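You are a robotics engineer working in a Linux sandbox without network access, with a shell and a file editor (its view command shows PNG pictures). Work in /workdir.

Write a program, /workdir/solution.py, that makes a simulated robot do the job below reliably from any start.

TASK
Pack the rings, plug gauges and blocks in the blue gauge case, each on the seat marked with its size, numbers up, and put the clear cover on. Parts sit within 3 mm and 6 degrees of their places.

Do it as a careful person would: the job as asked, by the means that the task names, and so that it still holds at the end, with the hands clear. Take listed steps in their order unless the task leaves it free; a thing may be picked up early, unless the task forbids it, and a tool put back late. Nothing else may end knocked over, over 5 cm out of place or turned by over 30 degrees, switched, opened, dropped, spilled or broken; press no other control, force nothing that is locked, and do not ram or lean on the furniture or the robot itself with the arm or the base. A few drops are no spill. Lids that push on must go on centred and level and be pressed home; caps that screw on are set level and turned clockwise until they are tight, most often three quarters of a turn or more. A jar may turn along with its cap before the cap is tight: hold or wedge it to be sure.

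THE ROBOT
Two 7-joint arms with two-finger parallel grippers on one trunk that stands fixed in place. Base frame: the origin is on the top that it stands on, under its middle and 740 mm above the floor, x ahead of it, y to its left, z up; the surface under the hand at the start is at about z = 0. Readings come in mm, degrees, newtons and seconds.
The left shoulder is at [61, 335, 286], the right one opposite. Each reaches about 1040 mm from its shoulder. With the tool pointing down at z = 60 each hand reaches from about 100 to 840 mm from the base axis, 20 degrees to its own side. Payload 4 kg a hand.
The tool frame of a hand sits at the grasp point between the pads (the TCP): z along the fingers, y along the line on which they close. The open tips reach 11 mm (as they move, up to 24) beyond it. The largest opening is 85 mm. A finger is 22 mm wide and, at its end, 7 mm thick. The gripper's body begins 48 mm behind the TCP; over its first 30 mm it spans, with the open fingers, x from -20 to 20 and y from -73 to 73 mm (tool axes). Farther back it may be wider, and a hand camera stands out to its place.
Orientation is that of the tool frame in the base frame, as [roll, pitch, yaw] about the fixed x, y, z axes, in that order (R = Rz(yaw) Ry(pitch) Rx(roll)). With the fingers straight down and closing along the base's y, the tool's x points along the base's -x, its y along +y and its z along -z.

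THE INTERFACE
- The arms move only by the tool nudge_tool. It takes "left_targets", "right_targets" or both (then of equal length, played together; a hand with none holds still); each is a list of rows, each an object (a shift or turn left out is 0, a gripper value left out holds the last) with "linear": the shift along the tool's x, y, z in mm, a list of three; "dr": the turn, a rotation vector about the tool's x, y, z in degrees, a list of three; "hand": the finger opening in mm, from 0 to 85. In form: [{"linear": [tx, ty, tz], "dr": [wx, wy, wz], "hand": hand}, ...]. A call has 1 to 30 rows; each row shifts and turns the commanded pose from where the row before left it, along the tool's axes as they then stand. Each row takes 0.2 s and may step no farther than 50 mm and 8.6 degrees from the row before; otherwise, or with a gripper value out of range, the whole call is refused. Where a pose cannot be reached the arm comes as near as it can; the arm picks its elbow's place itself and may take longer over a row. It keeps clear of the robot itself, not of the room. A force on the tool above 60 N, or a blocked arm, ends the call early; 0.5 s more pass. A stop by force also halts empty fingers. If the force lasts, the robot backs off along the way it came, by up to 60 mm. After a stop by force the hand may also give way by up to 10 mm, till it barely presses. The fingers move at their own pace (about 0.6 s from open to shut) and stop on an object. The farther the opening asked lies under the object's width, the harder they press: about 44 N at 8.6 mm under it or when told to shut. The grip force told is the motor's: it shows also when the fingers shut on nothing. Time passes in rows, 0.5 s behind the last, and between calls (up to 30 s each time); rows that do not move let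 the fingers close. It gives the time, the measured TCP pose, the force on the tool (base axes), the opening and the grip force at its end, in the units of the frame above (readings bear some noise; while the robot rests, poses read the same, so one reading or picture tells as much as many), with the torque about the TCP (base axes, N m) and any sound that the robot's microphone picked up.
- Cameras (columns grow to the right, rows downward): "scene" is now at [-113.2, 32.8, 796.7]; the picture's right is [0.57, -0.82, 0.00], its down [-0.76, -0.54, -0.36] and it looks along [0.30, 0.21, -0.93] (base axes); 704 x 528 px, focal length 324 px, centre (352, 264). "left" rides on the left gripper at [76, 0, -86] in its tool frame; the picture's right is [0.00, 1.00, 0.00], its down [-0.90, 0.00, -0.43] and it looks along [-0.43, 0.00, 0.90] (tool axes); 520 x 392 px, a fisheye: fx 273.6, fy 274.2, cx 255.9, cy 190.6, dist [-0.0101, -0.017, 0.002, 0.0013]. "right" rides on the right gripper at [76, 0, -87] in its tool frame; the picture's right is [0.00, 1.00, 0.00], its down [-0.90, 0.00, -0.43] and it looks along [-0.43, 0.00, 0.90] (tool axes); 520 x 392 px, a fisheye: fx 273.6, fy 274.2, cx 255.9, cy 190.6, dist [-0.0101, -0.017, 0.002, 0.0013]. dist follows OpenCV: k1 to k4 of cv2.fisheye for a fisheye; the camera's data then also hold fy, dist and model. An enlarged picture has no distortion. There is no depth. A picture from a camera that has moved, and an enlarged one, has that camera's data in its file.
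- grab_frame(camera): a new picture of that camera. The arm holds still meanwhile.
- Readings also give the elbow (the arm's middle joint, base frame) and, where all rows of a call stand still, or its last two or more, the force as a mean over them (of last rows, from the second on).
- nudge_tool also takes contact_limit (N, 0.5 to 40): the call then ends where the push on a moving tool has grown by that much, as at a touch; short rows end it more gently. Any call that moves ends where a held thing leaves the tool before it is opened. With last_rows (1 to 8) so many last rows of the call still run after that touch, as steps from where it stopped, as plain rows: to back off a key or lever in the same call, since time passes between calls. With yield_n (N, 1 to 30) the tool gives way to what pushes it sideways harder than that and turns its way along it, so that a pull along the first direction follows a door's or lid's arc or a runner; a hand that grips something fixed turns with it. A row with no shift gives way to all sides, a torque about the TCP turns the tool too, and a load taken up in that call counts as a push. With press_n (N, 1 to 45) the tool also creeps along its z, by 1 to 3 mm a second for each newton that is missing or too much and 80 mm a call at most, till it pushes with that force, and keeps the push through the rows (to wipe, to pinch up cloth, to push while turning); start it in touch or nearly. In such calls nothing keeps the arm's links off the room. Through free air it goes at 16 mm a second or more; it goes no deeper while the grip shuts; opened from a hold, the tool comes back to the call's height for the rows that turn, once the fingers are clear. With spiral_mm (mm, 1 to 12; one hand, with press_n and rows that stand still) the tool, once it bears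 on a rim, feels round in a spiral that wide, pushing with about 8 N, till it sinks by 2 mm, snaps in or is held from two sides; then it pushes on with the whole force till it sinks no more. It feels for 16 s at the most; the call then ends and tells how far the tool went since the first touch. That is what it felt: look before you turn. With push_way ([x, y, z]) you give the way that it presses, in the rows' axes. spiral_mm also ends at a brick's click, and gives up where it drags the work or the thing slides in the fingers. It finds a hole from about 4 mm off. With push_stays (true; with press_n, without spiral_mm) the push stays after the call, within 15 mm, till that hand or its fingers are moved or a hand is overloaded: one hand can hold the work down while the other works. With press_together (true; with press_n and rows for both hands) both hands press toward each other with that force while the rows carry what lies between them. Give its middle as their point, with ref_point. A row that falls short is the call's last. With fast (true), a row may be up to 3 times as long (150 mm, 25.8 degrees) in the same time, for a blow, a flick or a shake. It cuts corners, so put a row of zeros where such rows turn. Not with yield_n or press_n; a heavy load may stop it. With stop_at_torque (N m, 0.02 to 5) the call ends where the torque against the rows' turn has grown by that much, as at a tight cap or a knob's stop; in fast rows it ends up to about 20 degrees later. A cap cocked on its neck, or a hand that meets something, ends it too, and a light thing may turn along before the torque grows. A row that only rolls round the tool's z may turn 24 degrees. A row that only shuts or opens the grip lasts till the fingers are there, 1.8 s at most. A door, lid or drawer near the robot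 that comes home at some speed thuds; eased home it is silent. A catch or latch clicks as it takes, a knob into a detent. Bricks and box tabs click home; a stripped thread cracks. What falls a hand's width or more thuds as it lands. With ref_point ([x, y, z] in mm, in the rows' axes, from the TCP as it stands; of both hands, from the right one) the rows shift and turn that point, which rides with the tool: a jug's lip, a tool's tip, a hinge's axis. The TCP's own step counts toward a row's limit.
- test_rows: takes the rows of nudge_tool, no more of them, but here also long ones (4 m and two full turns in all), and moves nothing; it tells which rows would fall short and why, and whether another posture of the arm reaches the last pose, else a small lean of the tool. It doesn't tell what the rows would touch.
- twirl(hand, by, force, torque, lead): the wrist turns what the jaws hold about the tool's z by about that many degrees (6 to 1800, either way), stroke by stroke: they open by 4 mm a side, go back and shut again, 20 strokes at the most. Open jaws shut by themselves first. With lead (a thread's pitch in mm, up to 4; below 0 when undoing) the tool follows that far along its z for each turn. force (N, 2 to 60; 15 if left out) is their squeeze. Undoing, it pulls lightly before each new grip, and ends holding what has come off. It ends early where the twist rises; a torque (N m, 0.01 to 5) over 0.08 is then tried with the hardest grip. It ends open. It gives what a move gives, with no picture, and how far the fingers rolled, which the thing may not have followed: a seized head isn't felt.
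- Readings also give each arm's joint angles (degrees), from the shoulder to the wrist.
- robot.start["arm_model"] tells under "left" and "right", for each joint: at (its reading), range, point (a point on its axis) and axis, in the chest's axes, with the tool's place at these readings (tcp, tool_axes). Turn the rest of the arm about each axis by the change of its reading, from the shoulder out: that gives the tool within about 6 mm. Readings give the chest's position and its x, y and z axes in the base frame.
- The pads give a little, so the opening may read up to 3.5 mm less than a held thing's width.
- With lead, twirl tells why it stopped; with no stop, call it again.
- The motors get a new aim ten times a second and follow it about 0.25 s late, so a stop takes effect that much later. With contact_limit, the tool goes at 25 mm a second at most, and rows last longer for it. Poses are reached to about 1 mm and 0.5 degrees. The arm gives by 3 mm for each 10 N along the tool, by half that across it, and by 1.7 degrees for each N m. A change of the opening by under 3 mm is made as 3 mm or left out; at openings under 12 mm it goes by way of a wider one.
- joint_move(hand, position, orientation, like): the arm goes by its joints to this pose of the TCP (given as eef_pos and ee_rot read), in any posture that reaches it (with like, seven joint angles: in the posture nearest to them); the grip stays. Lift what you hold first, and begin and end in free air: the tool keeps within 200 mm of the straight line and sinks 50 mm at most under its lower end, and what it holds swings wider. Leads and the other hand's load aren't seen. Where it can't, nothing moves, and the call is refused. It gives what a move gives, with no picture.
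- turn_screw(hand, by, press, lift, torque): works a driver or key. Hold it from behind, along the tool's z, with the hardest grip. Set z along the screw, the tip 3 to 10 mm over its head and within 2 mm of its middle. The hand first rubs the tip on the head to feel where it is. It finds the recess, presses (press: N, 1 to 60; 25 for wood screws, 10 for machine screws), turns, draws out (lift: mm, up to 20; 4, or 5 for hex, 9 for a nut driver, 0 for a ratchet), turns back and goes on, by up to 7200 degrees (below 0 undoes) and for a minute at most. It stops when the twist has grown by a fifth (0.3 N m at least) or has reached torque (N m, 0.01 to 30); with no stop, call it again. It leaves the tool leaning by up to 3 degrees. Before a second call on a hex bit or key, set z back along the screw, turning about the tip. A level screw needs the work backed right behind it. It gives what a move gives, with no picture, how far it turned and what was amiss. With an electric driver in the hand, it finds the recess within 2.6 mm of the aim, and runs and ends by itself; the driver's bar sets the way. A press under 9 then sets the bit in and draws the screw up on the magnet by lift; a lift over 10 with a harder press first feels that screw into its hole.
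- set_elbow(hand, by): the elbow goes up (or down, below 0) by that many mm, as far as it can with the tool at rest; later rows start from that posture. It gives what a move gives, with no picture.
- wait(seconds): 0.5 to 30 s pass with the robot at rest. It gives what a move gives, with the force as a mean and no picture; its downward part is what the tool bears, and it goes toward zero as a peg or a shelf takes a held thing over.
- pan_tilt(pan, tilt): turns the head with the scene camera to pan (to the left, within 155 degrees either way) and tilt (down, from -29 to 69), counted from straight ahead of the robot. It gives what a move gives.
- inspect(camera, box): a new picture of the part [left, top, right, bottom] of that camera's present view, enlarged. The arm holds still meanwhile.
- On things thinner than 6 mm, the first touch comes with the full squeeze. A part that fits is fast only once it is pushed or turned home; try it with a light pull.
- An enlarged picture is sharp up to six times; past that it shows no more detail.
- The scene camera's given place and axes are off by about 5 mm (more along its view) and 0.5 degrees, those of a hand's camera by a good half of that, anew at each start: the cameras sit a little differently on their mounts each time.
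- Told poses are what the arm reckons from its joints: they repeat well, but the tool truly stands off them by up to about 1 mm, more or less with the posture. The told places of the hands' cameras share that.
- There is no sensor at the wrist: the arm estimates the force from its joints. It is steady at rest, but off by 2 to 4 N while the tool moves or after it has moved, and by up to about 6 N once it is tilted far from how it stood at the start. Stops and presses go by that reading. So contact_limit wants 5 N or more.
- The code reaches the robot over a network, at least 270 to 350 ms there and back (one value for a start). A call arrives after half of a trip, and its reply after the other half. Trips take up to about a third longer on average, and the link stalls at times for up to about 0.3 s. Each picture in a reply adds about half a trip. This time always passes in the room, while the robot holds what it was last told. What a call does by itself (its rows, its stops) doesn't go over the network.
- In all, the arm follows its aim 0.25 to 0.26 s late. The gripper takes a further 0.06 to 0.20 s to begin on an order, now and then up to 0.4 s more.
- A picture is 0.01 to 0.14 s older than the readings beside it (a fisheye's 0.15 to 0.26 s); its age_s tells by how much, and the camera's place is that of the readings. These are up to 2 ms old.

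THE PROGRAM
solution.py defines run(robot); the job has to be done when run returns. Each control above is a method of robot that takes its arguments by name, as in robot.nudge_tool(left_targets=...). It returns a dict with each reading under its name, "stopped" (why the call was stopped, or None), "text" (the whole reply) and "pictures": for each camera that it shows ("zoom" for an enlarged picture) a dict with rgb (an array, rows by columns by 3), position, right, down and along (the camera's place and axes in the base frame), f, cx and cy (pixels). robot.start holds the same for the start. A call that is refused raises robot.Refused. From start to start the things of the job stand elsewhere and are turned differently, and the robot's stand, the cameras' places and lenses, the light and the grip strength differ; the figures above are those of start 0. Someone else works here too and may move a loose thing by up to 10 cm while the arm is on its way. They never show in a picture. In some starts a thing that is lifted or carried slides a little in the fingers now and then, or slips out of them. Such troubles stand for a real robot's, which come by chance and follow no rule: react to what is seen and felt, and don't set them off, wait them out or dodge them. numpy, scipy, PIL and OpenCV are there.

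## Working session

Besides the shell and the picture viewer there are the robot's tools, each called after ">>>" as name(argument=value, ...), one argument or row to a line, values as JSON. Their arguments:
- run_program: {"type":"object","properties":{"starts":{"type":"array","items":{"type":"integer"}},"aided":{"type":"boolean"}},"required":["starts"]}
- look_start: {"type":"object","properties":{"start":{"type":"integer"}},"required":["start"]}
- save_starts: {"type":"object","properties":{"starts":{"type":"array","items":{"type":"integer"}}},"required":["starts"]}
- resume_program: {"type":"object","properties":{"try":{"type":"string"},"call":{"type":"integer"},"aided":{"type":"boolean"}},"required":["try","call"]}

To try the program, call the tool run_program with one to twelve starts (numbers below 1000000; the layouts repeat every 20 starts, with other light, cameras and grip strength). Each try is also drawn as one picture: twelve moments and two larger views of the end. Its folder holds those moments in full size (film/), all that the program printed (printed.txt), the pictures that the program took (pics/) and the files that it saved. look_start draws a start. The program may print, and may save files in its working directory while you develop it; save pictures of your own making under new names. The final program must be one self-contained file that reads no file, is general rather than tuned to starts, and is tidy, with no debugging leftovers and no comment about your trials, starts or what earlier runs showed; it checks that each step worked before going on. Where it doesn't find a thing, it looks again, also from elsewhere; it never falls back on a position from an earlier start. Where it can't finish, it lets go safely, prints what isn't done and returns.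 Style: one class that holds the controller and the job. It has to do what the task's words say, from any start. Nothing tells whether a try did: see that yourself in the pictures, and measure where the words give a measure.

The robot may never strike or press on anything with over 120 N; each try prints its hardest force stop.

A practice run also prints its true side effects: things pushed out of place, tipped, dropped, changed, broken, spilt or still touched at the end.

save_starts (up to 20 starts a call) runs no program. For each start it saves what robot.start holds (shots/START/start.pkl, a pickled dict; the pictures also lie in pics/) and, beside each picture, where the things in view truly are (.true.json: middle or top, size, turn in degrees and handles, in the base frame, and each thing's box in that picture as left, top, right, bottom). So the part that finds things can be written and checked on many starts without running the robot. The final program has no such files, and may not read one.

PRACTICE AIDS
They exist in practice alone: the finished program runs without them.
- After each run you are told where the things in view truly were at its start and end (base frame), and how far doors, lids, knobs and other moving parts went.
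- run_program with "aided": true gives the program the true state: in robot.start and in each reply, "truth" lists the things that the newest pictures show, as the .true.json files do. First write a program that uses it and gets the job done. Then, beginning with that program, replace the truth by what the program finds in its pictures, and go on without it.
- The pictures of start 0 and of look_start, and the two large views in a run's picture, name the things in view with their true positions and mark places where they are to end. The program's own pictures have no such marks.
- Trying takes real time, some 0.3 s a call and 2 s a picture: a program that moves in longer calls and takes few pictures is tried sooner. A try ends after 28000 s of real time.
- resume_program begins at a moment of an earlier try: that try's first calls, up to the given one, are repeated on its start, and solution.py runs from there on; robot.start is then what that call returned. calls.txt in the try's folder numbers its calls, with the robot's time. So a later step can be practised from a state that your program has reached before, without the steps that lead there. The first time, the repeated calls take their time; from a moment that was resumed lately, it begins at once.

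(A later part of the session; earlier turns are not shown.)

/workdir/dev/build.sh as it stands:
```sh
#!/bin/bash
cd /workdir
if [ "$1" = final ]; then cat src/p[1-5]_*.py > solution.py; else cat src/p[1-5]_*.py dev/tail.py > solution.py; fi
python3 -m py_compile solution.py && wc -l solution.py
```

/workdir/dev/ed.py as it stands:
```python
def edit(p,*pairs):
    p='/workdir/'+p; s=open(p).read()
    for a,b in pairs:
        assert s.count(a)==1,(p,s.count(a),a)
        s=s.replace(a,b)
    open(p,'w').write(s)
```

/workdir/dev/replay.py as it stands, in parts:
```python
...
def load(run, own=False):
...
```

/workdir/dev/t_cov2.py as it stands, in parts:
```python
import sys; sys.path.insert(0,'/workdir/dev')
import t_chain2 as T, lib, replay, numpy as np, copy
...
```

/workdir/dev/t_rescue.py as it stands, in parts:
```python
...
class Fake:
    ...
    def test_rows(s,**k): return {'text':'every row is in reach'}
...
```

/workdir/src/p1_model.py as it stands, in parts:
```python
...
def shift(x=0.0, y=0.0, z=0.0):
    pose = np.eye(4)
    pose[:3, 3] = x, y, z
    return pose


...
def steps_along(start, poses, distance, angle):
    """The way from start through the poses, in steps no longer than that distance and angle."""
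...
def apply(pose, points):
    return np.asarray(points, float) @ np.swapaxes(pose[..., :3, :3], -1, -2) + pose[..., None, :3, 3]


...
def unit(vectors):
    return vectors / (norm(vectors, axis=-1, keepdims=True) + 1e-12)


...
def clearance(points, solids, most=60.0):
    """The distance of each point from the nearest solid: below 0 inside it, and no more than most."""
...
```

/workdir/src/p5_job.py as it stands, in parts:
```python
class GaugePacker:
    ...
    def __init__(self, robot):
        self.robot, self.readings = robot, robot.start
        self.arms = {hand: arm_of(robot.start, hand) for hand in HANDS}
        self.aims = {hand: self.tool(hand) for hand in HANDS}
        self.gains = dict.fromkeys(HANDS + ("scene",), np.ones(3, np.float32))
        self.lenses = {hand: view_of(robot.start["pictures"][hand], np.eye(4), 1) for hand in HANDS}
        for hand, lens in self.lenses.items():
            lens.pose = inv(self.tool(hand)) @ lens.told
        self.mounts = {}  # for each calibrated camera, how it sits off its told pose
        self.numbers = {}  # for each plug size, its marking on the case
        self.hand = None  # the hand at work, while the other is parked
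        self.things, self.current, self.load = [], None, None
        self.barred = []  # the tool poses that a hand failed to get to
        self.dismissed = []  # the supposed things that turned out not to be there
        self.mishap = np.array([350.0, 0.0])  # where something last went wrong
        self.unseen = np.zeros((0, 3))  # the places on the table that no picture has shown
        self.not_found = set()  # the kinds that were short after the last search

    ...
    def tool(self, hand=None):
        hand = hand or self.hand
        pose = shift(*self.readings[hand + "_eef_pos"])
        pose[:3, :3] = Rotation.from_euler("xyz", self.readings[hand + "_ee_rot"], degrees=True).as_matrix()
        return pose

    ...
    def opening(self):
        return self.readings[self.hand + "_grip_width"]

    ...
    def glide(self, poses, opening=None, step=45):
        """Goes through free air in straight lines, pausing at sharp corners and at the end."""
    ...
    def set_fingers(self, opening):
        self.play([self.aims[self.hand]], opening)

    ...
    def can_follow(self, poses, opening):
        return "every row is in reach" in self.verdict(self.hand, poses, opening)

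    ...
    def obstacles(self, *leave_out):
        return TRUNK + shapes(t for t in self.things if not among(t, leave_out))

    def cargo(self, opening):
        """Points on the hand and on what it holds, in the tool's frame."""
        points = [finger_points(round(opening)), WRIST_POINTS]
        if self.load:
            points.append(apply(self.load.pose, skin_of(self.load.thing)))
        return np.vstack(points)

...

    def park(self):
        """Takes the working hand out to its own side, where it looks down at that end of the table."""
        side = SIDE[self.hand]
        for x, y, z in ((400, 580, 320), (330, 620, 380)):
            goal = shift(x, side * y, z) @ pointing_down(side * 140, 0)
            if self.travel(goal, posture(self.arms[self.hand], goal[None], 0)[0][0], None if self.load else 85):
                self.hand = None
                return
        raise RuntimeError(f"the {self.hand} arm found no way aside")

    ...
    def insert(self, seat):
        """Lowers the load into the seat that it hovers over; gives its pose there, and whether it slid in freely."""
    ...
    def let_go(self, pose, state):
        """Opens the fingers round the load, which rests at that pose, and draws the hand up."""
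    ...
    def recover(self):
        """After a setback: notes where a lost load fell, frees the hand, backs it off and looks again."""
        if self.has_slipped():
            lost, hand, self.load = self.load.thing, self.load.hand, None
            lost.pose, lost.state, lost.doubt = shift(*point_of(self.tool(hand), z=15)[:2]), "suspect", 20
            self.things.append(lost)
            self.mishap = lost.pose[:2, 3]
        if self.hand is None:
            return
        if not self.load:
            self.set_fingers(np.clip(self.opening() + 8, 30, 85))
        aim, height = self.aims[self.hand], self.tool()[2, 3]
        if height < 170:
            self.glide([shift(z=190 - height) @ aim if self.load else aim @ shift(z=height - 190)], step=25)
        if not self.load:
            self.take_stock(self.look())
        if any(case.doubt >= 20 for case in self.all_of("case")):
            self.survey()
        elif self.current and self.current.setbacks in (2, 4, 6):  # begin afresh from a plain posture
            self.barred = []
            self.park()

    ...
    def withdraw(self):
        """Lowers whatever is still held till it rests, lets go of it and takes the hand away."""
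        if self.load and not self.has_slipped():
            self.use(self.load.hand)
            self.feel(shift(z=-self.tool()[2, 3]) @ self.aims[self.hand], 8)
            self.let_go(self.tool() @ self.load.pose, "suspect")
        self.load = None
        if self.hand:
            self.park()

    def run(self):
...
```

>>> run_program(
  starts=[100,101,102,103,104,105,106,107,108,109,110,111],
)

```text
start 100: the program ran to its end; ended at 494 s after 329 calls; force stops 0; side effects: none; picture: runs/022_start100/film.png
truly, at the start (base frame, mm): setting ring middle [290.0, -169.0, 8.0], turned 73.0 degrees; setting ring middle [46.0, 181.0, 8.0], turned 161.0 degrees; setting ring middle [461.0, -103.0, 8.0], turned -1.0 degrees; plug gauge middle [199.0, -199.0, 31.0], turned 138.0 degrees; plug gauge middle [46.0, -76.0, 31.0], turned -19.0 degrees; plug gauge middle [109.0, 158.0, 31.0], turned -50.0 degrees; plug gauge middle [449.0, 170.0, 31.0], turned 165.0 degrees; length block middle [105.0, 28.0, 10.0], turned -43.0 degrees; length block middle [391.0, -162.0, 10.0], turned 174.0 degrees; dust cover middle [248.0, 513.0, 51.0], turned -155.0 degrees; gauge case middle [285.0, 200.0, 24.0], turned 90.0 degrees; plug gauge stand middle [180.0, -65.0, 11.0], turned 90.0 degrees
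truly, at the end (base frame, mm): setting ring middle [330.0, 126.0, 44.0], turned 73.0 degrees; setting ring middle [330.0, 195.0, 44.0], turned 134.0 degrees; setting ring middle [330.0, 269.0, 44.0], turned -2.0 degrees; plug gauge middle [217.0, 122.0, 51.0], turned 154.0 degrees; plug gauge middle [217.0, 174.0, 51.0], turned 11.0 degrees; plug gauge middle [217.0, 226.0, 51.0], turned -65.0 degrees; plug gauge middle [217.0, 278.0, 51.0], turned 150.0 degrees; length block middle [270.0, 145.0, 39.0], turned -90.0 degrees; length block middle [270.0, 245.0, 39.0], turned -90.0 degrees; dust cover middle [286.0, 200.0, 67.0], turned 90.0 degrees; drill middle [147.0, -833.0, 56.0], turned 90.0 degrees
All gauges are packed and the cover is on.

start 101: the program ran to its end; ended at 494 s after 338 calls; force stops 0; side effects: none; picture: runs/022_start101/film.png
truly, at the start (base frame, mm): setting ring middle [423.0, -39.0, 8.0], turned -72.0 degrees; setting ring middle [259.0, -213.0, 8.0], turned -8.0 degrees; setting ring middle [70.0, 141.0, 8.0], turned 172.0 degrees; plug gauge middle [179.0, -290.0, 31.0], turned -168.0 degrees; plug gauge middle [363.0, -154.0, 31.0], turned -24.0 degrees; plug gauge middle [225.0, -47.0, 31.0], turned 89.0 degrees; plug gauge middle [279.0, -19.0, 31.0], turned 39.0 degrees; length block middle [288.0, -88.0, 10.0], turned -177.0 degrees; length block middle [434.0, -144.0, 10.0], turned 178.0 degrees; dust cover middle [311.0, 469.0, 51.0], turned -89.0 degrees; gauge case middle [235.0, 150.0, 24.0], turned 90.0 degrees
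truly, at the end (base frame, mm): setting ring middle [423.0, -39.0, 8.0], turned -72.0 degrees; setting ring middle [259.0, -213.0, 8.0], turned -8.0 degrees; setting ring middle [70.0, 141.0, 8.0], turned 172.0 degrees; plug gauge middle [127.0, -293.0, 8.0], turned 5.0 degrees; plug gauge middle [167.0, 124.0, 51.0], turned -84.0 degrees; plug gauge middle [167.0, 176.0, 51.0], turned 120.0 degrees; plug gauge middle [167.0, 228.0, 51.0], turned 54.0 degrees; length block middle [220.0, 95.0, 39.0], turned -90.0 degrees; length block middle [220.0, 195.0, 39.0], turned -90.0 degrees; dust cover middle [311.0, 469.0, 51.0], turned -89.0 degrees; plug gauge stand middle [130.0, -115.0, 11.0], turned 90.0 degrees
 of reach).
Trying again: the left hand did not get there (out of reach).
Trying again: the left hand did not get there (out of reach).
Trying again: the left hand did not get there (out of reach).
Trying again: the left hand did not get there (out of reach).
Trying again: the left hand did not get there (out of reach).
Trying again: the left hand did not get there (out of reach).
Trying again: the left hand did not get there (out of reach).
Trying again: the left hand did not get there (out of reach).
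Trying again: the left hand did not get there (out of reach).
Trying again: the left hand did not get there (out of reach).
Trying again: the left hand did not get there (out of reach).
Trying again: the left hand did not get there (out of reach).
Trying again: the left hand did not get there (out of reach).
Trying again: the left hand did not get there (out of reach).
Trying again: the left hand did not get there (out of reach).
Trying again: the left hand did not get there (out of reach).
Trying again: the left hand did not get there (out of reach).
Trying again: the left hand did not get there (out of reach).
Trying again: the left hand did not get there (out of reach).
Trying again: the left hand did not get there (out of reach).
Trying again: the left hand did not get there (out of reach).
Trying again: the left hand did not get there (out of reach).
Trying again: the left hand did not get there (out of reach).
Trying again: the left hand did not get there (out of reach).
Trying again: the left hand did not get there (out of reach).
Trying again: the left hand did not get there (out of reach).
Trying again: the left hand did not get there (out of reach).
Trying again: the left hand did not get there (out of reach).
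Trying again: the left hand did not get there (out of reach).
Trying again: the left hand did not get there (out of reach).
Trying again: the left hand did not get there (out of reach).
Trying again: the left hand did not get there (out of reach).
Trying again: the left hand did not get there (out of reach).
Trying again: the left hand did not get there (out of reach).
Trying again: the left hand did not get there (out of reach).
Trying again: the left hand did not get there (out of reach).
Trying again: the left hand did not get there (out of reach).
Trying again: the left hand did not get there (out of reach).
The hand stays where it is: the left hand did not get there (out of reach).
Not done: plug 12, ring 20, ring 25, ring 30, the cover

start 102: the program ran to its end; ended at 417 s after 310 calls; force stops 0; side effects: none; picture: runs/022_start102/film.png
truly, at the start (base frame, mm): setting ring middle [534.0, -193.0, 8.0], turned -68.0 degrees; setting ring middle [401.0, 9.0, 8.0], turned -88.0 degrees; setting ring middle [313.0, -8.0, 8.0], turned 127.0 degrees; plug gauge middle [488.0, -51.0, 31.0], turned -143.0 degrees; plug gauge middle [127.0, 25.0, 31.0], turned -143.0 degrees; plug gauge middle [358.0, -167.0, 31.0], turned 168.0 degrees; plug gauge middle [305.0, -289.0, 31.0], turned -75.0 degrees; length block middle [147.0, -148.0, 10.0], turned -94.0 degrees; length block middle [129.0, 113.0, 10.0], turned 19.0 degrees; dust cover middle [378.0, 517.0, 51.0], turned -162.0 degrees; gauge case middle [335.0, 200.0, 24.0], turned 90.0 degrees; plug gauge stand middle [230.0, -65.0, 11.0], turned 90.0 degrees
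truly, at the end (base frame, mm): setting ring middle [380.0, 126.0, 44.0], turned -23.0 degrees; setting ring middle [380.0, 195.0, 44.0], turned -56.0 degrees; setting ring middle [380.0, 269.0, 44.0], turned 127.0 degrees; plug gauge middle [267.0, 122.0, 51.0], turned -113.0 degrees; plug gauge middle [267.0, 174.0, 51.0], turned 172.0 degrees; plug gauge middle [267.0, 226.0, 51.0], turned -147.0 degrees; plug gauge middle [267.0, 278.0, 51.0], turned -90.0 degrees; length block middle [320.0, 146.0, 39.0], turned -90.0 degrees; length block middle [319.0, 246.0, 39.0], turned -90.0 degrees; dust cover middle [335.0, 199.0, 67.0], turned 90.0 degrees; drill middle [197.0, -833.0, 56.0], turned 90.0 degrees
Trying again: the ring slipped out of the fingers.
All gauges are packed and the cover is on.

start 103: the program ran to its end; ended at 557 s after 429 calls; force stops 0; side effects: none; picture: runs/022_start103/film.png
truly, at the start (base frame, mm): setting ring middle [282.0, -200.0, 8.0], turned -14.0 degrees; setting ring middle [125.0, 3.0, 8.0], turned -144.0 degrees; setting ring middle [522.0, 55.0, 8.0], turned -116.0 degrees; plug gauge middle [487.0, 164.0, 31.0], turned -162.0 degrees; plug gauge middle [186.0, 102.0, 31.0], turned 112.0 degrees; plug gauge middle [318.0, -28.0, 31.0], turned 73.0 degrees; plug gauge middle [178.0, 224.0, 31.0], turned -16.0 degrees; length block middle [475.0, -122.0, 10.0], turned -14.0 degrees; length block middle [307.0, 49.0, 10.0], turned 102.0 degrees; dust cover middle [309.0, 589.0, 51.0], turned 133.0 degrees; gauge case middle [335.0, 250.0, 24.0], turned 90.0 degrees; plug gauge stand middle [230.0, -15.0, 11.0], turned 90.0 degrees
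truly, at the end (base frame, mm): setting ring middle [380.0, 176.0, 44.0], turned -44.0 degrees; setting ring middle [380.0, 245.0, 44.0], turned 156.0 degrees; setting ring middle [380.0, 319.0, 44.0], turned -70.0 degrees; plug gauge middle [267.0, 172.0, 51.0], turned -131.0 degrees; plug gauge middle [267.0, 224.0, 51.0], turned 98.0 degrees; plug gauge middle [267.0, 276.0, 51.0], turned 148.0 degrees; plug gauge middle [267.0, 328.0, 51.0], turned -44.0 degrees; length block middle [320.0, 195.0, 39.0], turned 90.0 degrees; length block middle [320.0, 295.0, 39.0], turned 91.0 degrees; dust cover middle [336.0, 250.0, 67.0], turned 90.0 degrees; drill middle [197.0, -783.0, 56.0], turned 90.0 degrees; deburring brush middle [400.0, -885.0, 31.0], turned 90.0 degrees; collet board middle [305.0, -855.0, 12.0], turned 90.0 degrees; end mill middle [197.0, -855.0, 50.0], turned 90.0 degrees
Trying again: the block slipped out of the fingers.
Trying again: the block slipped out of the fingers.
Trying again: the block shows no number on top.
Trying again: the cover has moved.
All gauges are packed and the cover is on.

start 104: the program ran to its end; ended at 425 s after 295 calls; force stops 0; side effects: none; picture: runs/022_start104/film.png
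truly, at the start (base frame, mm): setting ring middle [508.0, -183.0, 8.0], turned -36.0 degrees; setting ring middle [153.0, 136.0, 8.0], turned -90.0 degrees; setting ring middle [618.0, -87.0, 8.0], turned -114.0 degrees; plug gauge middle [244.0, 108.0, 31.0], turned -114.0 degrees; plug gauge middle [222.0, -9.0, 31.0], turned 97.0 degrees; plug gauge middle [80.0, 21.0, 31.0], turned -33.0 degrees; plug gauge middle [89.0, -22.0, 31.0], turned -83.0 degrees; length block middle [250.0, 204.0, 10.0], turned 163.0 degrees; length block middle [415.0, 279.0, 10.0], turned -21.0 degrees; dust cover middle [341.0, -560.0, 51.0], turned 109.0 degrees; plug gauge stand middle [420.0, 65.0, 11.0], turned -90.0 degrees; gauge case middle [315.0, -200.0, 24.0], turned -90.0 degrees
truly, at the end (base frame, mm): setting ring middle [270.0, -126.0, 44.0], turned -51.0 degrees; setting ring middle [270.0, -195.0, 44.0], turned -59.0 degrees; setting ring middle [270.0, -269.0, 44.0], turned 141.0 degrees; plug gauge middle [383.0, -122.0, 51.0], turned -114.0 degrees; plug gauge middle [383.0, -174.0, 51.0], turned 127.0 degrees; plug gauge middle [383.0, -226.0, 51.0], turned 12.0 degrees; plug gauge middle [383.0, -278.0, 51.0], turned 23.0 degrees; length block middle [330.0, -146.0, 39.0], turned 90.0 degrees; length block middle [330.0, -245.0, 39.0], turned -90.0 degrees; dust cover middle [316.0, -200.0, 67.0], turned 90.0 degrees; drill middle [453.0, 833.0, 56.0], turned -90.0 degrees; end mill middle [453.0, 905.0, 50.0], turned -90.0 degrees
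All gauges are packed and the cover is on.

start 105: the program ran to its end; ended at 461 s after 338 calls; force stops 0; side effects: none; picture: runs/022_start105/film.png
truly, at the start (base frame, mm): setting ring middle [144.0, -122.0, 8.0], turned -140.0 degrees; setting ring middle [314.0, -167.0, 8.0], turned 51.0 degrees; setting ring middle [421.0, -100.0, 8.0], turned 164.0 degrees; plug gauge middle [67.0, -128.0, 31.0], turned -96.0 degrees; plug gauge middle [306.0, -226.0, 31.0], turned -92.0 degrees; plug gauge middle [144.0, -21.0, 31.0], turned -41.0 degrees; plug gauge middle [468.0, -215.0, 31.0], turned 155.0 degrees; length block middle [377.0, -8.0, 10.0], turned -52.0 degrees; length block middle [457.0, 35.0, 10.0], turned -105.0 degrees; dust cover middle [323.0, 518.0, 51.0], turned 75.0 degrees; gauge case middle [335.0, 200.0, 24.0], turned 90.0 degrees; plug gauge stand middle [230.0, -65.0, 11.0], turned 90.0 degrees
truly, at the end (base frame, mm): setting ring middle [380.0, 126.0, 44.0], turned -170.0 degrees; setting ring middle [380.0, 195.0, 44.0], turned 144.0 degrees; setting ring middle [380.0, 269.0, 44.0], turned -166.0 degrees; plug gauge middle [267.0, 122.0, 51.0], turned -96.0 degrees; plug gauge middle [267.0, 174.0, 51.0], turned -62.0 degrees; plug gauge middle [267.0, 226.0, 51.0], turned -121.0 degrees; plug gauge middle [267.0, 278.0, 51.0], turned -152.0 degrees; length block middle [320.0, 145.0, 39.0], turned -90.0 degrees; length block middle [320.0, 245.0, 39.0], turned -90.0 degrees; dust cover middle [336.0, 200.0, 67.0], turned 90.0 degrees; drill middle [197.0, -833.0, 56.0], turned 90.0 degrees
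Trying again: the plug slipped out of the fingers.
Trying again: the ring slipped out of the fingers.
All gauges are packed and the cover is on.

start 106: the program ran to its end; ended at 467 s after 349 calls; force stops 0; side effects: none; picture: runs/022_start106/film.png
truly, at the start (base frame, mm): setting ring middle [13.0, -118.0, 8.0], turned -137.0 degrees; setting ring middle [271.0, -141.0, 8.0], turned 64.0 degrees; setting ring middle [351.0, -21.0, 8.0], turned 76.0 degrees; plug gauge middle [249.0, -42.0, 31.0], turned -135.0 degrees; plug gauge middle [557.0, -37.0, 31.0], turned 62.0 degrees; plug gauge middle [501.0, 107.0, 31.0], turned -103.0 degrees; plug gauge middle [278.0, 45.0, 31.0], turned 35.0 degrees; length block middle [349.0, -130.0, 10.0], turned -53.0 degrees; length block middle [107.0, 210.0, 10.0], turned 63.0 degrees; dust cover middle [324.0, 509.0, 51.0], turned -129.0 degrees; gauge case middle [285.0, 200.0, 24.0], turned 90.0 degrees; plug gauge stand middle [180.0, -65.0, 11.0], turned 90.0 degrees
truly, at the end (base frame, mm): setting ring middle [330.0, 126.0, 44.0], turned -46.0 degrees; setting ring middle [330.0, 195.0, 44.0], turned 106.0 degrees; setting ring middle [330.0, 269.0, 44.0], turned 105.0 degrees; plug gauge middle [217.0, 122.0, 51.0], turned -90.0 degrees; plug gauge middle [217.0, 174.0, 51.0], turned 153.0 degrees; plug gauge middle [217.0, 226.0, 51.0], turned -58.0 degrees; plug gauge middle [217.0, 278.0, 51.0], turned 94.0 degrees; length block middle [270.0, 145.0, 39.0], turned -89.0 degrees; length block middle [270.0, 245.0, 39.0], turned 90.0 degrees; dust cover middle [286.0, 200.0, 67.0], turned 90.0 degrees; drill middle [147.0, -833.0, 56.0], turned 90.0 degrees
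Trying again: the plug slipped out of the fingers.
All gauges are packed and the cover is on.

start 107: the program ran to its end; ended at 408 s after 293 calls; force stops 0; side effects: none; picture: runs/022_start107/film.png
truly, at the start (base frame, mm): setting ring middle [475.0, 231.0, 8.0], turned 168.0 degrees; setting ring middle [324.0, 102.0, 8.0], turned -9.0 degrees; setting ring middle [287.0, 15.0, 8.0], turned 12.0 degrees; plug gauge middle [201.0, 54.0, 31.0], turned -104.0 degrees; plug gauge middle [476.0, -8.0, 31.0], turned 173.0 degrees; plug gauge middle [377.0, -1.0, 31.0], turned 37.0 degrees; plug gauge middle [543.0, 41.0, 31.0], turned -86.0 degrees; length block middle [177.0, -19.0, 10.0], turned -164.0 degrees; length block middle [607.0, 189.0, 10.0], turned 134.0 degrees; dust cover middle [311.0, -464.0, 51.0], turned 168.0 degrees; gauge case middle [315.0, -200.0, 24.0], turned -90.0 degrees; plug gauge stand middle [420.0, 65.0, 11.0], turned -90.0 degrees
truly, at the end (base frame, mm): setting ring middle [270.0, -126.0, 44.0], turned 123.0 degrees; setting ring middle [270.0, -195.0, 44.0], turned -9.0 degrees; setting ring middle [270.0, -269.0, 44.0], turned 12.0 degrees; plug gauge middle [383.0, -122.0, 51.0], turned -89.0 degrees; plug gauge middle [383.0, -174.0, 51.0], turned 143.0 degrees; plug gauge middle [383.0, -226.0, 51.0], turned -8.0 degrees; plug gauge middle [383.0, -279.0, 51.0], turned -146.0 degrees; length block middle [330.0, -146.0, 39.0], turned -90.0 degrees; length block middle [330.0, -246.0, 39.0], turned -90.0 degrees; dust cover middle [316.0, -200.0, 67.0], turned -90.0 degrees; drill middle [453.0, 833.0, 56.0], turned -90.0 degrees
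All gauges are packed and the cover is on.

start 108: the program ran to its end; ended at 472 s after 350 calls; force stops 0; side effects: none; picture: runs/022_start108/film.png
truly, at the start (base frame, mm): setting ring middle [346.0, -6.0, 8.0], turned 164.0 degrees; setting ring middle [551.0, 248.0, 8.0], turned -54.0 degrees; setting ring middle [322.0, 116.0, 8.0], turned 162.0 degrees; plug gauge middle [254.0, -51.0, 31.0], turned 169.0 degrees; plug gauge middle [462.0, 72.0, 31.0], turned -24.0 degrees; plug gauge middle [521.0, 29.0, 31.0], turned -37.0 degrees; plug gauge middle [452.0, 211.0, 31.0], turned -1.0 degrees; length block middle [287.0, -117.0, 10.0], turned -50.0 degrees; length block middle [196.0, -172.0, 10.0], turned 17.0 degrees; dust cover middle [148.0, 548.0, 51.0], turned -170.0 degrees; gauge case middle [285.0, 300.0, 24.0], turned 90.0 degrees; plug gauge stand middle [180.0, 35.0, 11.0], turned 90.0 degrees
truly, at the end (base frame, mm): setting ring middle [330.0, 226.0, 44.0], turned 176.0 degrees; setting ring middle [330.0, 295.0, 44.0], turned -69.0 degrees; setting ring middle [330.0, 369.0, 44.0], turned -153.0 degrees; plug gauge middle [217.0, 222.0, 51.0], turned -161.0 degrees; plug gauge middle [217.0, 274.0, 51.0], turned -83.0 degrees; plug gauge middle [217.0, 326.0, 51.0], turned -127.0 degrees; plug gauge middle [217.0, 378.0, 51.0], turned -1.0 degrees; length block middle [270.0, 245.0, 39.0], turned -90.0 degrees; length block middle [270.0, 345.0, 39.0], turned 90.0 degrees; dust cover middle [285.0, 300.0, 67.0], turned 90.0 degrees; deburring brush middle [350.0, -835.0, 31.0], turned 90.0 degrees; drill middle [147.0, -733.0, 56.0], turned 90.0 degrees; collet board middle [255.0, -805.0,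 12.0], turned 90.0 degrees; gauge case middle [285.0, 300.0, 24.0], turned 90.0 degrees; end mill middle [147.0, -805.0, 50.0], turned 90.0 degrees
Trying again: the block has moved.
Trying again: the block slipped out of the fingers.
All gauges are packed and the cover is on.

start 109: the program ran to its end; ended at 535 s after 364 calls; force stops 0; side effects: none; picture: runs/022_start109/film.png
truly, at the start (base frame, mm): setting ring middle [119.0, -37.0, 8.0], turned 61.0 degrees; setting ring middle [493.0, -62.0, 8.0], turned 4.0 degrees; setting ring middle [539.0, 53.0, 8.0], turned 89.0 degrees; plug gauge middle [309.0, -173.0, 31.0], turned 171.0 degrees; plug gauge middle [257.0, -240.0, 31.0], turned -12.0 degrees; plug gauge middle [340.0, -129.0, 31.0], turned -144.0 degrees; plug gauge middle [441.0, -139.0, 31.0], turned -5.0 degrees; length block middle [392.0, -88.0, 10.0], turned 106.0 degrees; length block middle [118.0, 80.0, 10.0], turned -114.0 degrees; dust cover middle [434.0, 486.0, 51.0], turned 160.0 degrees; gauge case middle [335.0, 200.0, 24.0], turned 90.0 degrees; plug gauge stand middle [230.0, -65.0, 11.0], turned 90.0 degrees
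truly, at the end (base frame, mm): setting ring middle [380.0, 126.0, 44.0], turned 91.0 degrees; setting ring middle [380.0, 195.0, 44.0], turned 75.0 degrees; setting ring middle [380.0, 269.0, 44.0], turned 74.0 degrees; plug gauge middle [267.0, 122.0, 51.0], turned -86.0 degrees; plug gauge middle [267.0, 174.0, 51.0], turned 33.0 degrees; plug gauge middle [267.0, 226.0, 51.0], turned -99.0 degrees; plug gauge middle [267.0, 278.0, 51.0], turned 85.0 degrees; length block middle [320.0, 146.0, 39.0], turned 90.0 degrees; length block middle [319.0, 245.0, 39.0], turned 90.0 degrees; dust cover middle [335.0, 200.0, 67.0], turned 90.0 degrees; drill middle [197.0, -833.0, 56.0], turned 90.0 degrees
Trying again: the plug slipped out of the fingers.
All gauges are packed and the cover is on.

start 110: the program ran to its end; ended at 379 s after 288 calls; force stops 0; side effects: none; picture: runs/022_start110/film.png
truly, at the start (base frame, mm): setting ring middle [597.0, 140.0, 8.0], turned 96.0 degrees; setting ring middle [501.0, 119.0, 8.0], turned 109.0 degrees; setting ring middle [153.0, 21.0, 8.0], turned -120.0 degrees; plug gauge middle [446.0, -48.0, 31.0], turned -54.0 degrees; plug gauge middle [316.0, -266.0, 31.0], turned 169.0 degrees; plug gauge middle [184.0, 281.0, 31.0], turned 121.0 degrees; plug gauge middle [246.0, 144.0, 31.0], turned -146.0 degrees; length block middle [358.0, 278.0, 10.0], turned 103.0 degrees; length block middle [254.0, 205.0, 10.0], turned -62.0 degrees; dust cover middle [407.0, -441.0, 51.0], turned 151.0 degrees; plug gauge stand middle [420.0, 165.0, 11.0], turned -90.0 degrees; gauge case middle [315.0, -100.0, 24.0], turned -90.0 degrees
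truly, at the end (base frame, mm): setting ring middle [270.0, -26.0, 44.0], turned 139.0 degrees; setting ring middle [270.0, -95.0, 44.0], turned 78.0 degrees; setting ring middle [270.0, -169.0, 44.0], turned -151.0 degrees; plug gauge middle [383.0, -22.0, 51.0], turned -39.0 degrees; plug gauge middle [383.0, -74.0, 51.0], turned -131.0 degrees; plug gauge middle [383.0, -126.0, 51.0], turned 76.0 degrees; plug gauge middle [383.0, -178.0, 51.0], turned 94.0 degrees; length block middle [330.0, -45.0, 39.0], turned -90.0 degrees; length block middle [330.0, -145.0, 39.0], turned -90.0 degrees; dust cover middle [315.0, -99.0, 67.0], turned -89.0 degrees; drill middle [453.0, 933.0, 56.0], turned -90.0 degrees
Trying again: the block has moved.
All gauges are packed and the cover is on.

start 111: the program ran to its end; ended at 414 s after 288 calls; force stops 0; side effects: none; picture: runs/022_start111/film.png
truly, at the start (base frame, mm): setting ring middle [288.0, -7.0, 8.0], turned -40.0 degrees; setting ring middle [329.0, 289.0, 8.0], turned -114.0 degrees; setting ring middle [96.0, 185.0, 8.0], turned 103.0 degrees; plug gauge middle [301.0, 81.0, 31.0], turned -95.0 degrees; plug gauge middle [613.0, -68.0, 31.0], turned 17.0 degrees; plug gauge middle [221.0, 113.0, 31.0], turned 176.0 degrees; plug gauge middle [421.0, 202.0, 31.0], turned -69.0 degrees; length block middle [176.0, 159.0, 10.0], turned 119.0 degrees; length block middle [556.0, 124.0, 10.0], turned -80.0 degrees; dust cover middle [419.0, -479.0, 51.0], turned 20.0 degrees; gauge case middle [315.0, -200.0, 24.0], turned -90.0 degrees; plug gauge stand middle [420.0, 65.0, 11.0], turned -90.0 degrees
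truly, at the end (base frame, mm): setting ring middle [270.0, -126.0, 44.0], turned -54.0 degrees; setting ring middle [270.0, -195.0, 44.0], turned 21.0 degrees; setting ring middle [270.0, -269.0, 44.0], turned 74.0 degrees; plug gauge middle [383.0, -122.0, 51.0], turned 175.0 degrees; plug gauge middle [383.0, -174.0, 51.0], turned 2.0 degrees; plug gauge middle [383.0, -226.0, 51.0], turned 42.0 degrees; plug gauge middle [383.0, -278.0, 51.0], turned -54.0 degrees; length block middle [330.0, -145.0, 39.0], turned 90.0 degrees; length block middle [330.0, -245.0, 39.0], turned 91.0 degrees; dust cover middle [315.0, -199.0, 67.0], turned 91.0 degrees; drill middle [453.0, 833.0, 56.0], turned -90.0 degrees; end mill middle [453.0, 905.0, 50.0], turned -90.0 degrees
All gauges are packed and the cover is on.
```

```bash
cd /workdir; ls runs/022_start101; head -12 runs/022_start101/printed.txt; wc -l runs/022_start101/calls.txt; sed -n '185,290p' runs/022_start101/calls.txt | cut -c1-170
```

```text
calls.txt
film
film.png
pics
printed.txt
solution.py
Trying again: the block slipped out of the fingers.
Trying again: the plug slipped out of the fingers.
Trying again: the plug slipped out of the fingers.
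Trying again: the left hand did not get there (out of reach).
Trying again: the left hand did not get there (out of reach).
Trying again: the left hand did not get there (out of reach).
Trying again: the left hand did not get there (out of reach).
Trying again: the left hand did not get there (out of reach).
Trying again: the left hand did not get there (out of reach).
Trying again: the left hand did not get there (out of reach).
Trying again: the left hand did not get there (out of reach).
Trying again: the left hand did not get there (out of reach).
338 runs/022_start101/calls.txt
185 260.1 s nudge_tool
186 261.9 s nudge_tool
187 262.3 s grab_frame
188 263.4 s test_rows
189 263.8 s test_rows
190 264.2 s test_rows
191 267.9 s nudge_tool
192 268.3 s grab_frame
193 269.1 s inspect
194 269.9 s test_rows
195 270.2 s test_rows
196 272.1 s nudge_tool
197 272.4 s grab_frame
198 273.9 s nudge_tool
199 276.4 s nudge_tool
200 277.8 s nudge_tool
201 279.6 s nudge_tool
202 280.0 s test_rows
203 281.9 s nudge_tool
204 283.3 s nudge_tool
205 284.9 s nudge_tool
206 285.2 s grab_frame
207 286.1 s test_rows
208 287.9 s nudge_tool
209 288.2 s grab_frame
210 289.3 s test_rows
211 293.9 s nudge_tool
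212 294.2 s grab_frame
213 295.2 s test_rows
214 300.2 s nudge_tool
215 300.6 s grab_frame
216 305.5 s test_rows
217 311.5 s nudge_tool
218 311.9 s test_rows
219 317.7 s nudge_tool
220 318.0 s grab_frame
221 318.6 s test_rows
222 323.0 s nudge_tool
223 323.3 s grab_frame
224 323.9 s test_rows
225 328.3 s nudge_tool
226 328.6 s grab_frame
227 332.3 s test_rows
228 332.6 s test_rows
229 332.9 s test_rows
230 339.5 s nudge_tool
231 339.8 s grab_frame
232 342.5 s test_rows
233 342.8 s test_rows
234 344.8 s nudge_tool
235 345.1 s grab_frame
236 346.6 s nudge_tool
237 349.0 s nudge_tool
238 350.4 s nudge_tool
239 352.4 s nudge_tool
240 352.9 s test_rows
241 355.7 s nudge_tool
242 357.1 s nudge_tool
243 358.9 s nudge_tool
244 359.2 s grab_frame
245 360.2 s test_rows
246 363.0 s nudge_tool
247 363.3 s grab_frame
248 364.4 s test_rows
249 368.4 s nudge_tool
250 368.7 s grab_frame
251 369.6 s test_rows
252 376.5 s nudge_tool
253 378.3 s nudge_tool
254 378.7 s grab_frame
255 380.9 s test_rows
256 383.1 s nudge_tool
257 383.5 s grab_frame
258 384.5 s test_rows
259 388.6 s nudge_tool
260 388.9 s grab_frame
261 389.8 s test_rows
262 395.0 s nudge_tool
263 395.4 s grab_frame
264 401.5 s test_rows
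265 406.3 s nudge_tool
266 409.7 s test_rows
267 410.1 s test_rows
268 410.4 s test_rows
269 416.9 s nudge_tool
270 417.2 s grab_frame
271 420.5 s test_rows
272 420.9 s test_rows
273 422.9 s nudge_tool
274 423.3 s grab_frame
275 424.7 s nudge_tool
276 427.1 s nudge_tool
277 429.1 s nudge_tool
278 430.4 s nudge_tool
279 431.4 s nudge_tool
280 432.4 s nudge_tool
281 433.4 s nudge_tool
282 434.5 s nudge_tool
283 435.5 s nudge_tool
284 436.6 s nudge_tool
285 437.6 s nudge_tool
286 438.6 s nudge_tool
287 439.6 s nudge_tool
288 440.6 s nudge_tool
289 441.7 s nudge_tool
290 442.7 s nudge_tool
```

View /workdir/runs/022_start101/film.png

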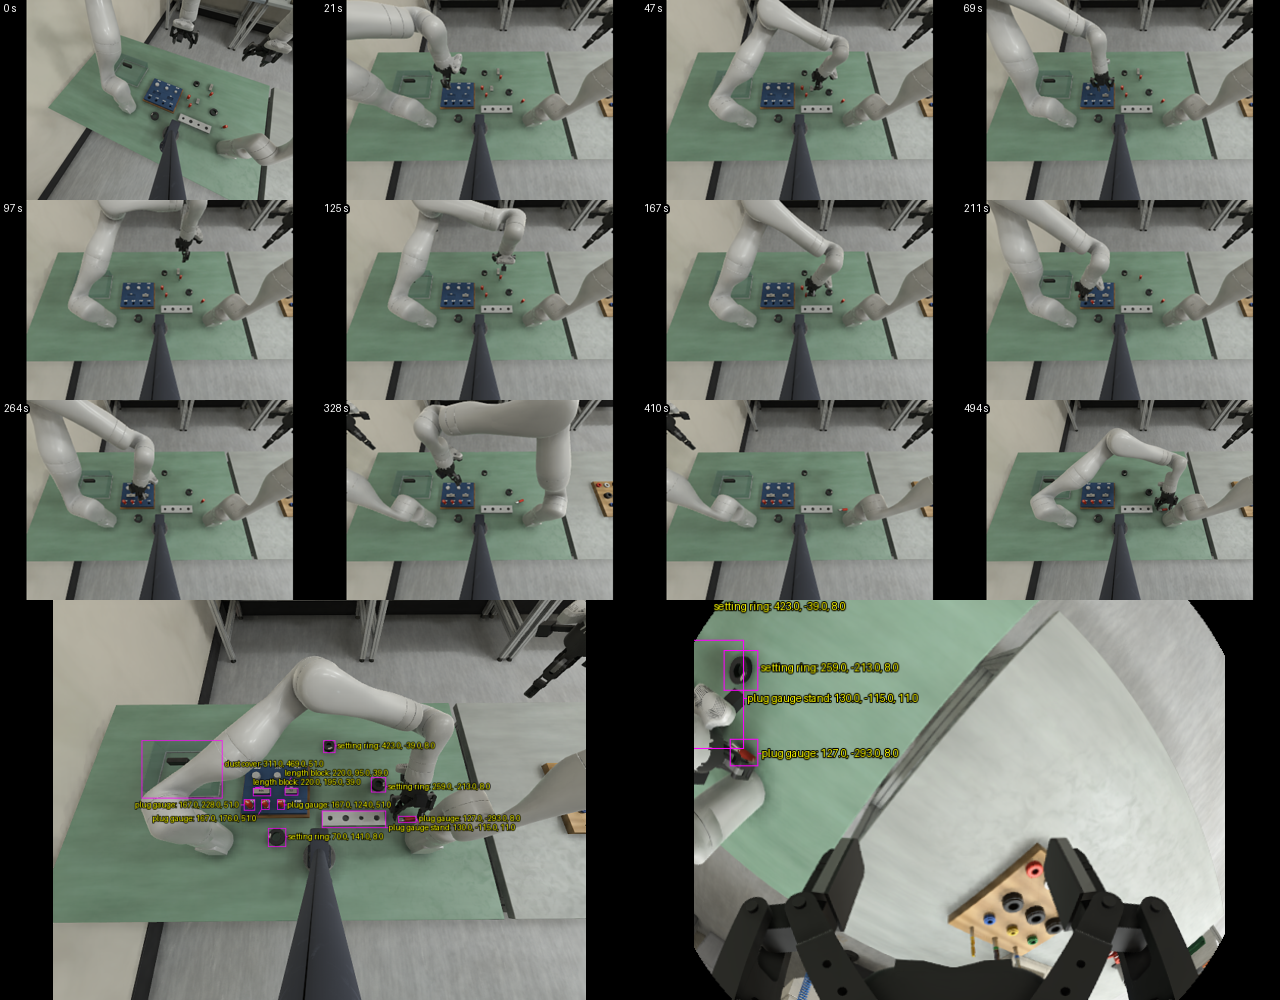

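```bash
cd /workdir; cp solution.py /tmp/final_022.py; cat > solution.py <<'E'
def run(robot):
    s=robot.start
    print(s["text"])
    def show(r): print('>>',r["text"][:700])
    show(robot.test_rows(left_targets=[{"linear":[0,0,-25]},{"linear":[0,0,-25]},{"linear":[0,0,-25]}]))
    show(robot.nudge_tool(left_targets=[{"linear":[0,0,-25]},{"linear":[0,0,-25]},{"linear":[0,0,-25]}]))
    show(robot.nudge_tool(left_targets=[{"hand":30}]))
E
```

```text
(no output)
```

>>> resume_program(
  try="022_start101",
  call=278,
)

```text
start 101: the program ran to its end; ended at 433 s after 3 calls; force stops 0; side effects: gc plug12 is still touched; picture: runs/023_start101/film.png
truly, at the start (base frame, mm): setting ring middle [423.0, -39.0, 8.0], turned -72.0 degrees; setting ring middle [259.0, -213.0, 8.0], turned -8.0 degrees; setting ring middle [70.0, 141.0, 8.0], turned 172.0 degrees; plug gauge middle [179.0, -290.0, 31.0], turned -168.0 degrees; plug gauge middle [363.0, -154.0, 31.0], turned -24.0 degrees; plug gauge middle [225.0, -47.0, 31.0], turned 89.0 degrees; plug gauge middle [279.0, -19.0, 31.0], turned 39.0 degrees; length block middle [288.0, -88.0, 10.0], turned -177.0 degrees; length block middle [434.0, -144.0, 10.0], turned 178.0 degrees; dust cover middle [311.0, 469.0, 51.0], turned -89.0 degrees; gauge case middle [235.0, 150.0, 24.0], turned 90.0 degrees
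truly, at the end (base frame, mm): setting ring middle [423.0, -39.0, 8.0], turned -72.0 degrees; setting ring middle [259.0, -213.0, 8.0], turned -8.0 degrees; setting ring middle [70.0, 141.0, 8.0], turned 172.0 degrees; plug gauge middle [165.0, -291.0, 86.0], turned 6.0 degrees; plug gauge middle [167.0, 124.0, 51.0], turned -84.0 degrees; plug gauge middle [167.0, 176.0, 51.0], turned 120.0 degrees; plug gauge middle [167.0, 228.0, 51.0], turned 54.0 degrees; length block middle [220.0, 95.0, 39.0], turned -90.0 degrees; length block middle [220.0, 195.0, 39.0], turned -90.0 degrees; dust cover middle [311.0, 469.0, 51.0], turned -89.0 degrees; plug gauge stand middle [130.0, -115.0, 11.0], turned 90.0 degrees
clock: 430.4
left_eef_pos: [131.1, -293.6, 36.0]
left_ee_rot: [180.0, 30.0, 4.0]
left_wrist_force: [-0.6, -1.0, -1.7]
left_moment: [0.1, 0.15, 0.11]
left_grip_width: 61.9
left_finger_force: 38.6
left_joint angles: [57.8, 69.2, -32.3, 54.4, 0.9, 67.4, -76.9]
left_elbow: [273.9, 1.8, 438.0]
left hand out of reach, approached as far as the arm can: row 2 (row 2: the arm would meet the robot's body; short by 12.0 mm and 0.0 degrees)
right_eef_pos: [400.0, -579.6, 319.8]
right_ee_rot: [-180.0, -0.2, 40.1]
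right_wrist_force: [-0.2, -1.3, 0.6]
right_moment: [0.16, -0.09, -0.07]
right_grip_width: 85.0
right_finger_force: 0.0
right_joint angles: [-81.4, 35.5, -79.6, 84.2, 34.7, 88.7, 43.3]
right_elbow: [85.0, -567.9, 632.1]
left joints allow a turn about the tool's z of: [0.0, -50.0]
chest position: [0.0, -0.1, 285.7]
chest axes: [[1.0, 0.0, 0.0], [0.0, 1.0, 0.0], [0.0, 0.0, 1.0]]
head pan, tilt: [0.1, 68.8]
>> every row is in reach
>> clock: 432.1
left_eef_pos: [167.6, -290.9, 101.1]
left_ee_rot: [180.0, 30.1, 4.0]
left_wrist_force: [-2.4, -2.2, -2.1]
left_moment: [0.32, -0.05, 0.06]
left_grip_width: 61.9
left_finger_force: 38.5
left_joint angles: [55.4, 66.1, -33.9, 48.5, 1.5, 77.3, -77.2]
left_elbow: [282.9, 18.0, 459.8]
right_eef_pos: [400.0, -579.6, 319.8]
right_ee_rot: [-180.0, -0.2, 40.1]
right_wrist_force: [-0.1, -1.4, 0.5]
right_moment: [0.16, -0.08, -0.06]
right_grip_width: 85.0
right_finger_force: 0.1
right_joint angles: [-81.4, 35.5, -79.6, 84.2, 34.7, 88.7, 43.3]
right_elbow: [85.0, -567.9, 632.1]
left joints allow a turn about the tool's z of: [270.0, -110.0]
chest position: [0.0, -0.1, 285.7]
chest axes: [[1
>> clock: 433.1
left_eef_pos: [167.8, -291.0, 100.8]
left_ee_rot: [-180.0, 30.0, 4.0]
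left_wrist_force: [-1.5, -2.1, -2.0]
left_mean force: [-1.54, -2.08, -1.98]
left_moment: [0.32, 0.03, 0.09]
left_grip_width: 61.9
left_finger_force: 39.0
left_joint angles: [55.4, 66.1, -33.9, 48.5, 1.5, 77.3, -77.2]
left_elbow: [282.9, 18.0, 459.8]
right_eef_pos: [399.9, -579.6, 319.8]
right_ee_rot: [-180.0, -0.2, 40.1]
right_wrist_force: [-0.2, -1.4, 0.5]
right_mean force: [-0.19, -1.37, 0.53]
right_moment: [0.15, -0.1, -0.07]
right_grip_width: 85.0
right_finger_force: 0.0
right_joint angles: [-81.4, 35.5, -79.6, 84.2, 34.7, 88.7, 43.3]
right_elbow: [85.0, -567.9, 632.1]
left joints allow a turn about the to
```

```bash
cd /workdir; python3 - <<'E'
import sys; sys.path.insert(0,'/workdir/dev'); from ed import edit
edit('src/p5_job.py',
('''    def park(self):
        """Takes the working hand out to its own side, where it looks down at that end of the table."""
''','''    def back_off(self):
        """Takes the hand out of the clutter: a load straight up and bare fingers backward, or else the other way."""
        aim, way = self.aims[self.hand], 190 - self.tool()[2, 3]
        upward = [shift(z=way) @ aim, shift(z=way / 2) @ aim]
        backward = [aim @ shift(z=-way), aim @ shift(z=-way / 2)]
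        for pose in upward + backward if self.load else backward + upward:
            if way > 20 and self.can_follow([pose], None):
                self.glide([pose], step=25)
                return

    def come_forward(self):
        """Takes the hand some way toward the open space over the table, if it can go straight there."""
        aim = self.aims[self.hand]
        goal = shift(*150 * unit((420, 0, 330) - aim[:3, 3])) @ aim
        swept = apply(np.array(steps_along(aim, [goal], 20, 9)), self.cargo(self.opening()))
        if clearance(swept, self.obstacles(), 20).min() > 2 and self.can_follow([goal], None):
            self.glide([goal], step=25)

    def park(self):
        """Takes the working hand out to its own side, where it looks down at that end of the table."""
'''),
('''        for x, y, z in ((400, 580, 320), (330, 620, 380)):
''','''        for x, y, z in ((400, 580, 320), (330, 620, 380), (400, 580, 320)):
'''),
('''                self.hand = None
                return
        raise RuntimeError(f"the {self.hand} arm found no way aside")
''','''                self.hand = None
                return
            self.come_forward()
        raise RuntimeError(f"the {self.hand} arm found no way aside")
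'''),
('''        aim, height = self.aims[self.hand], self.tool()[2, 3]
        if height < 170:
            self.glide([shift(z=190 - height) @ aim if self.load else aim @ shift(z=height - 190)], step=25)
''','''        self.back_off()
'''),
('''            self.let_go(self.tool() @ self.load.pose, "suspect")
        self.load = None
        if self.hand:
            self.park()
''','''            width, self.load = self.load.width, None
            self.set_fingers(width + 10)
        self.load = None
        if self.hand:
            self.back_off()
            self.park()
'''))
E
python3 dev/lint.py; dev/build.sh
```

```text
unused fn run
unused attrs []
2167 solution.py
```

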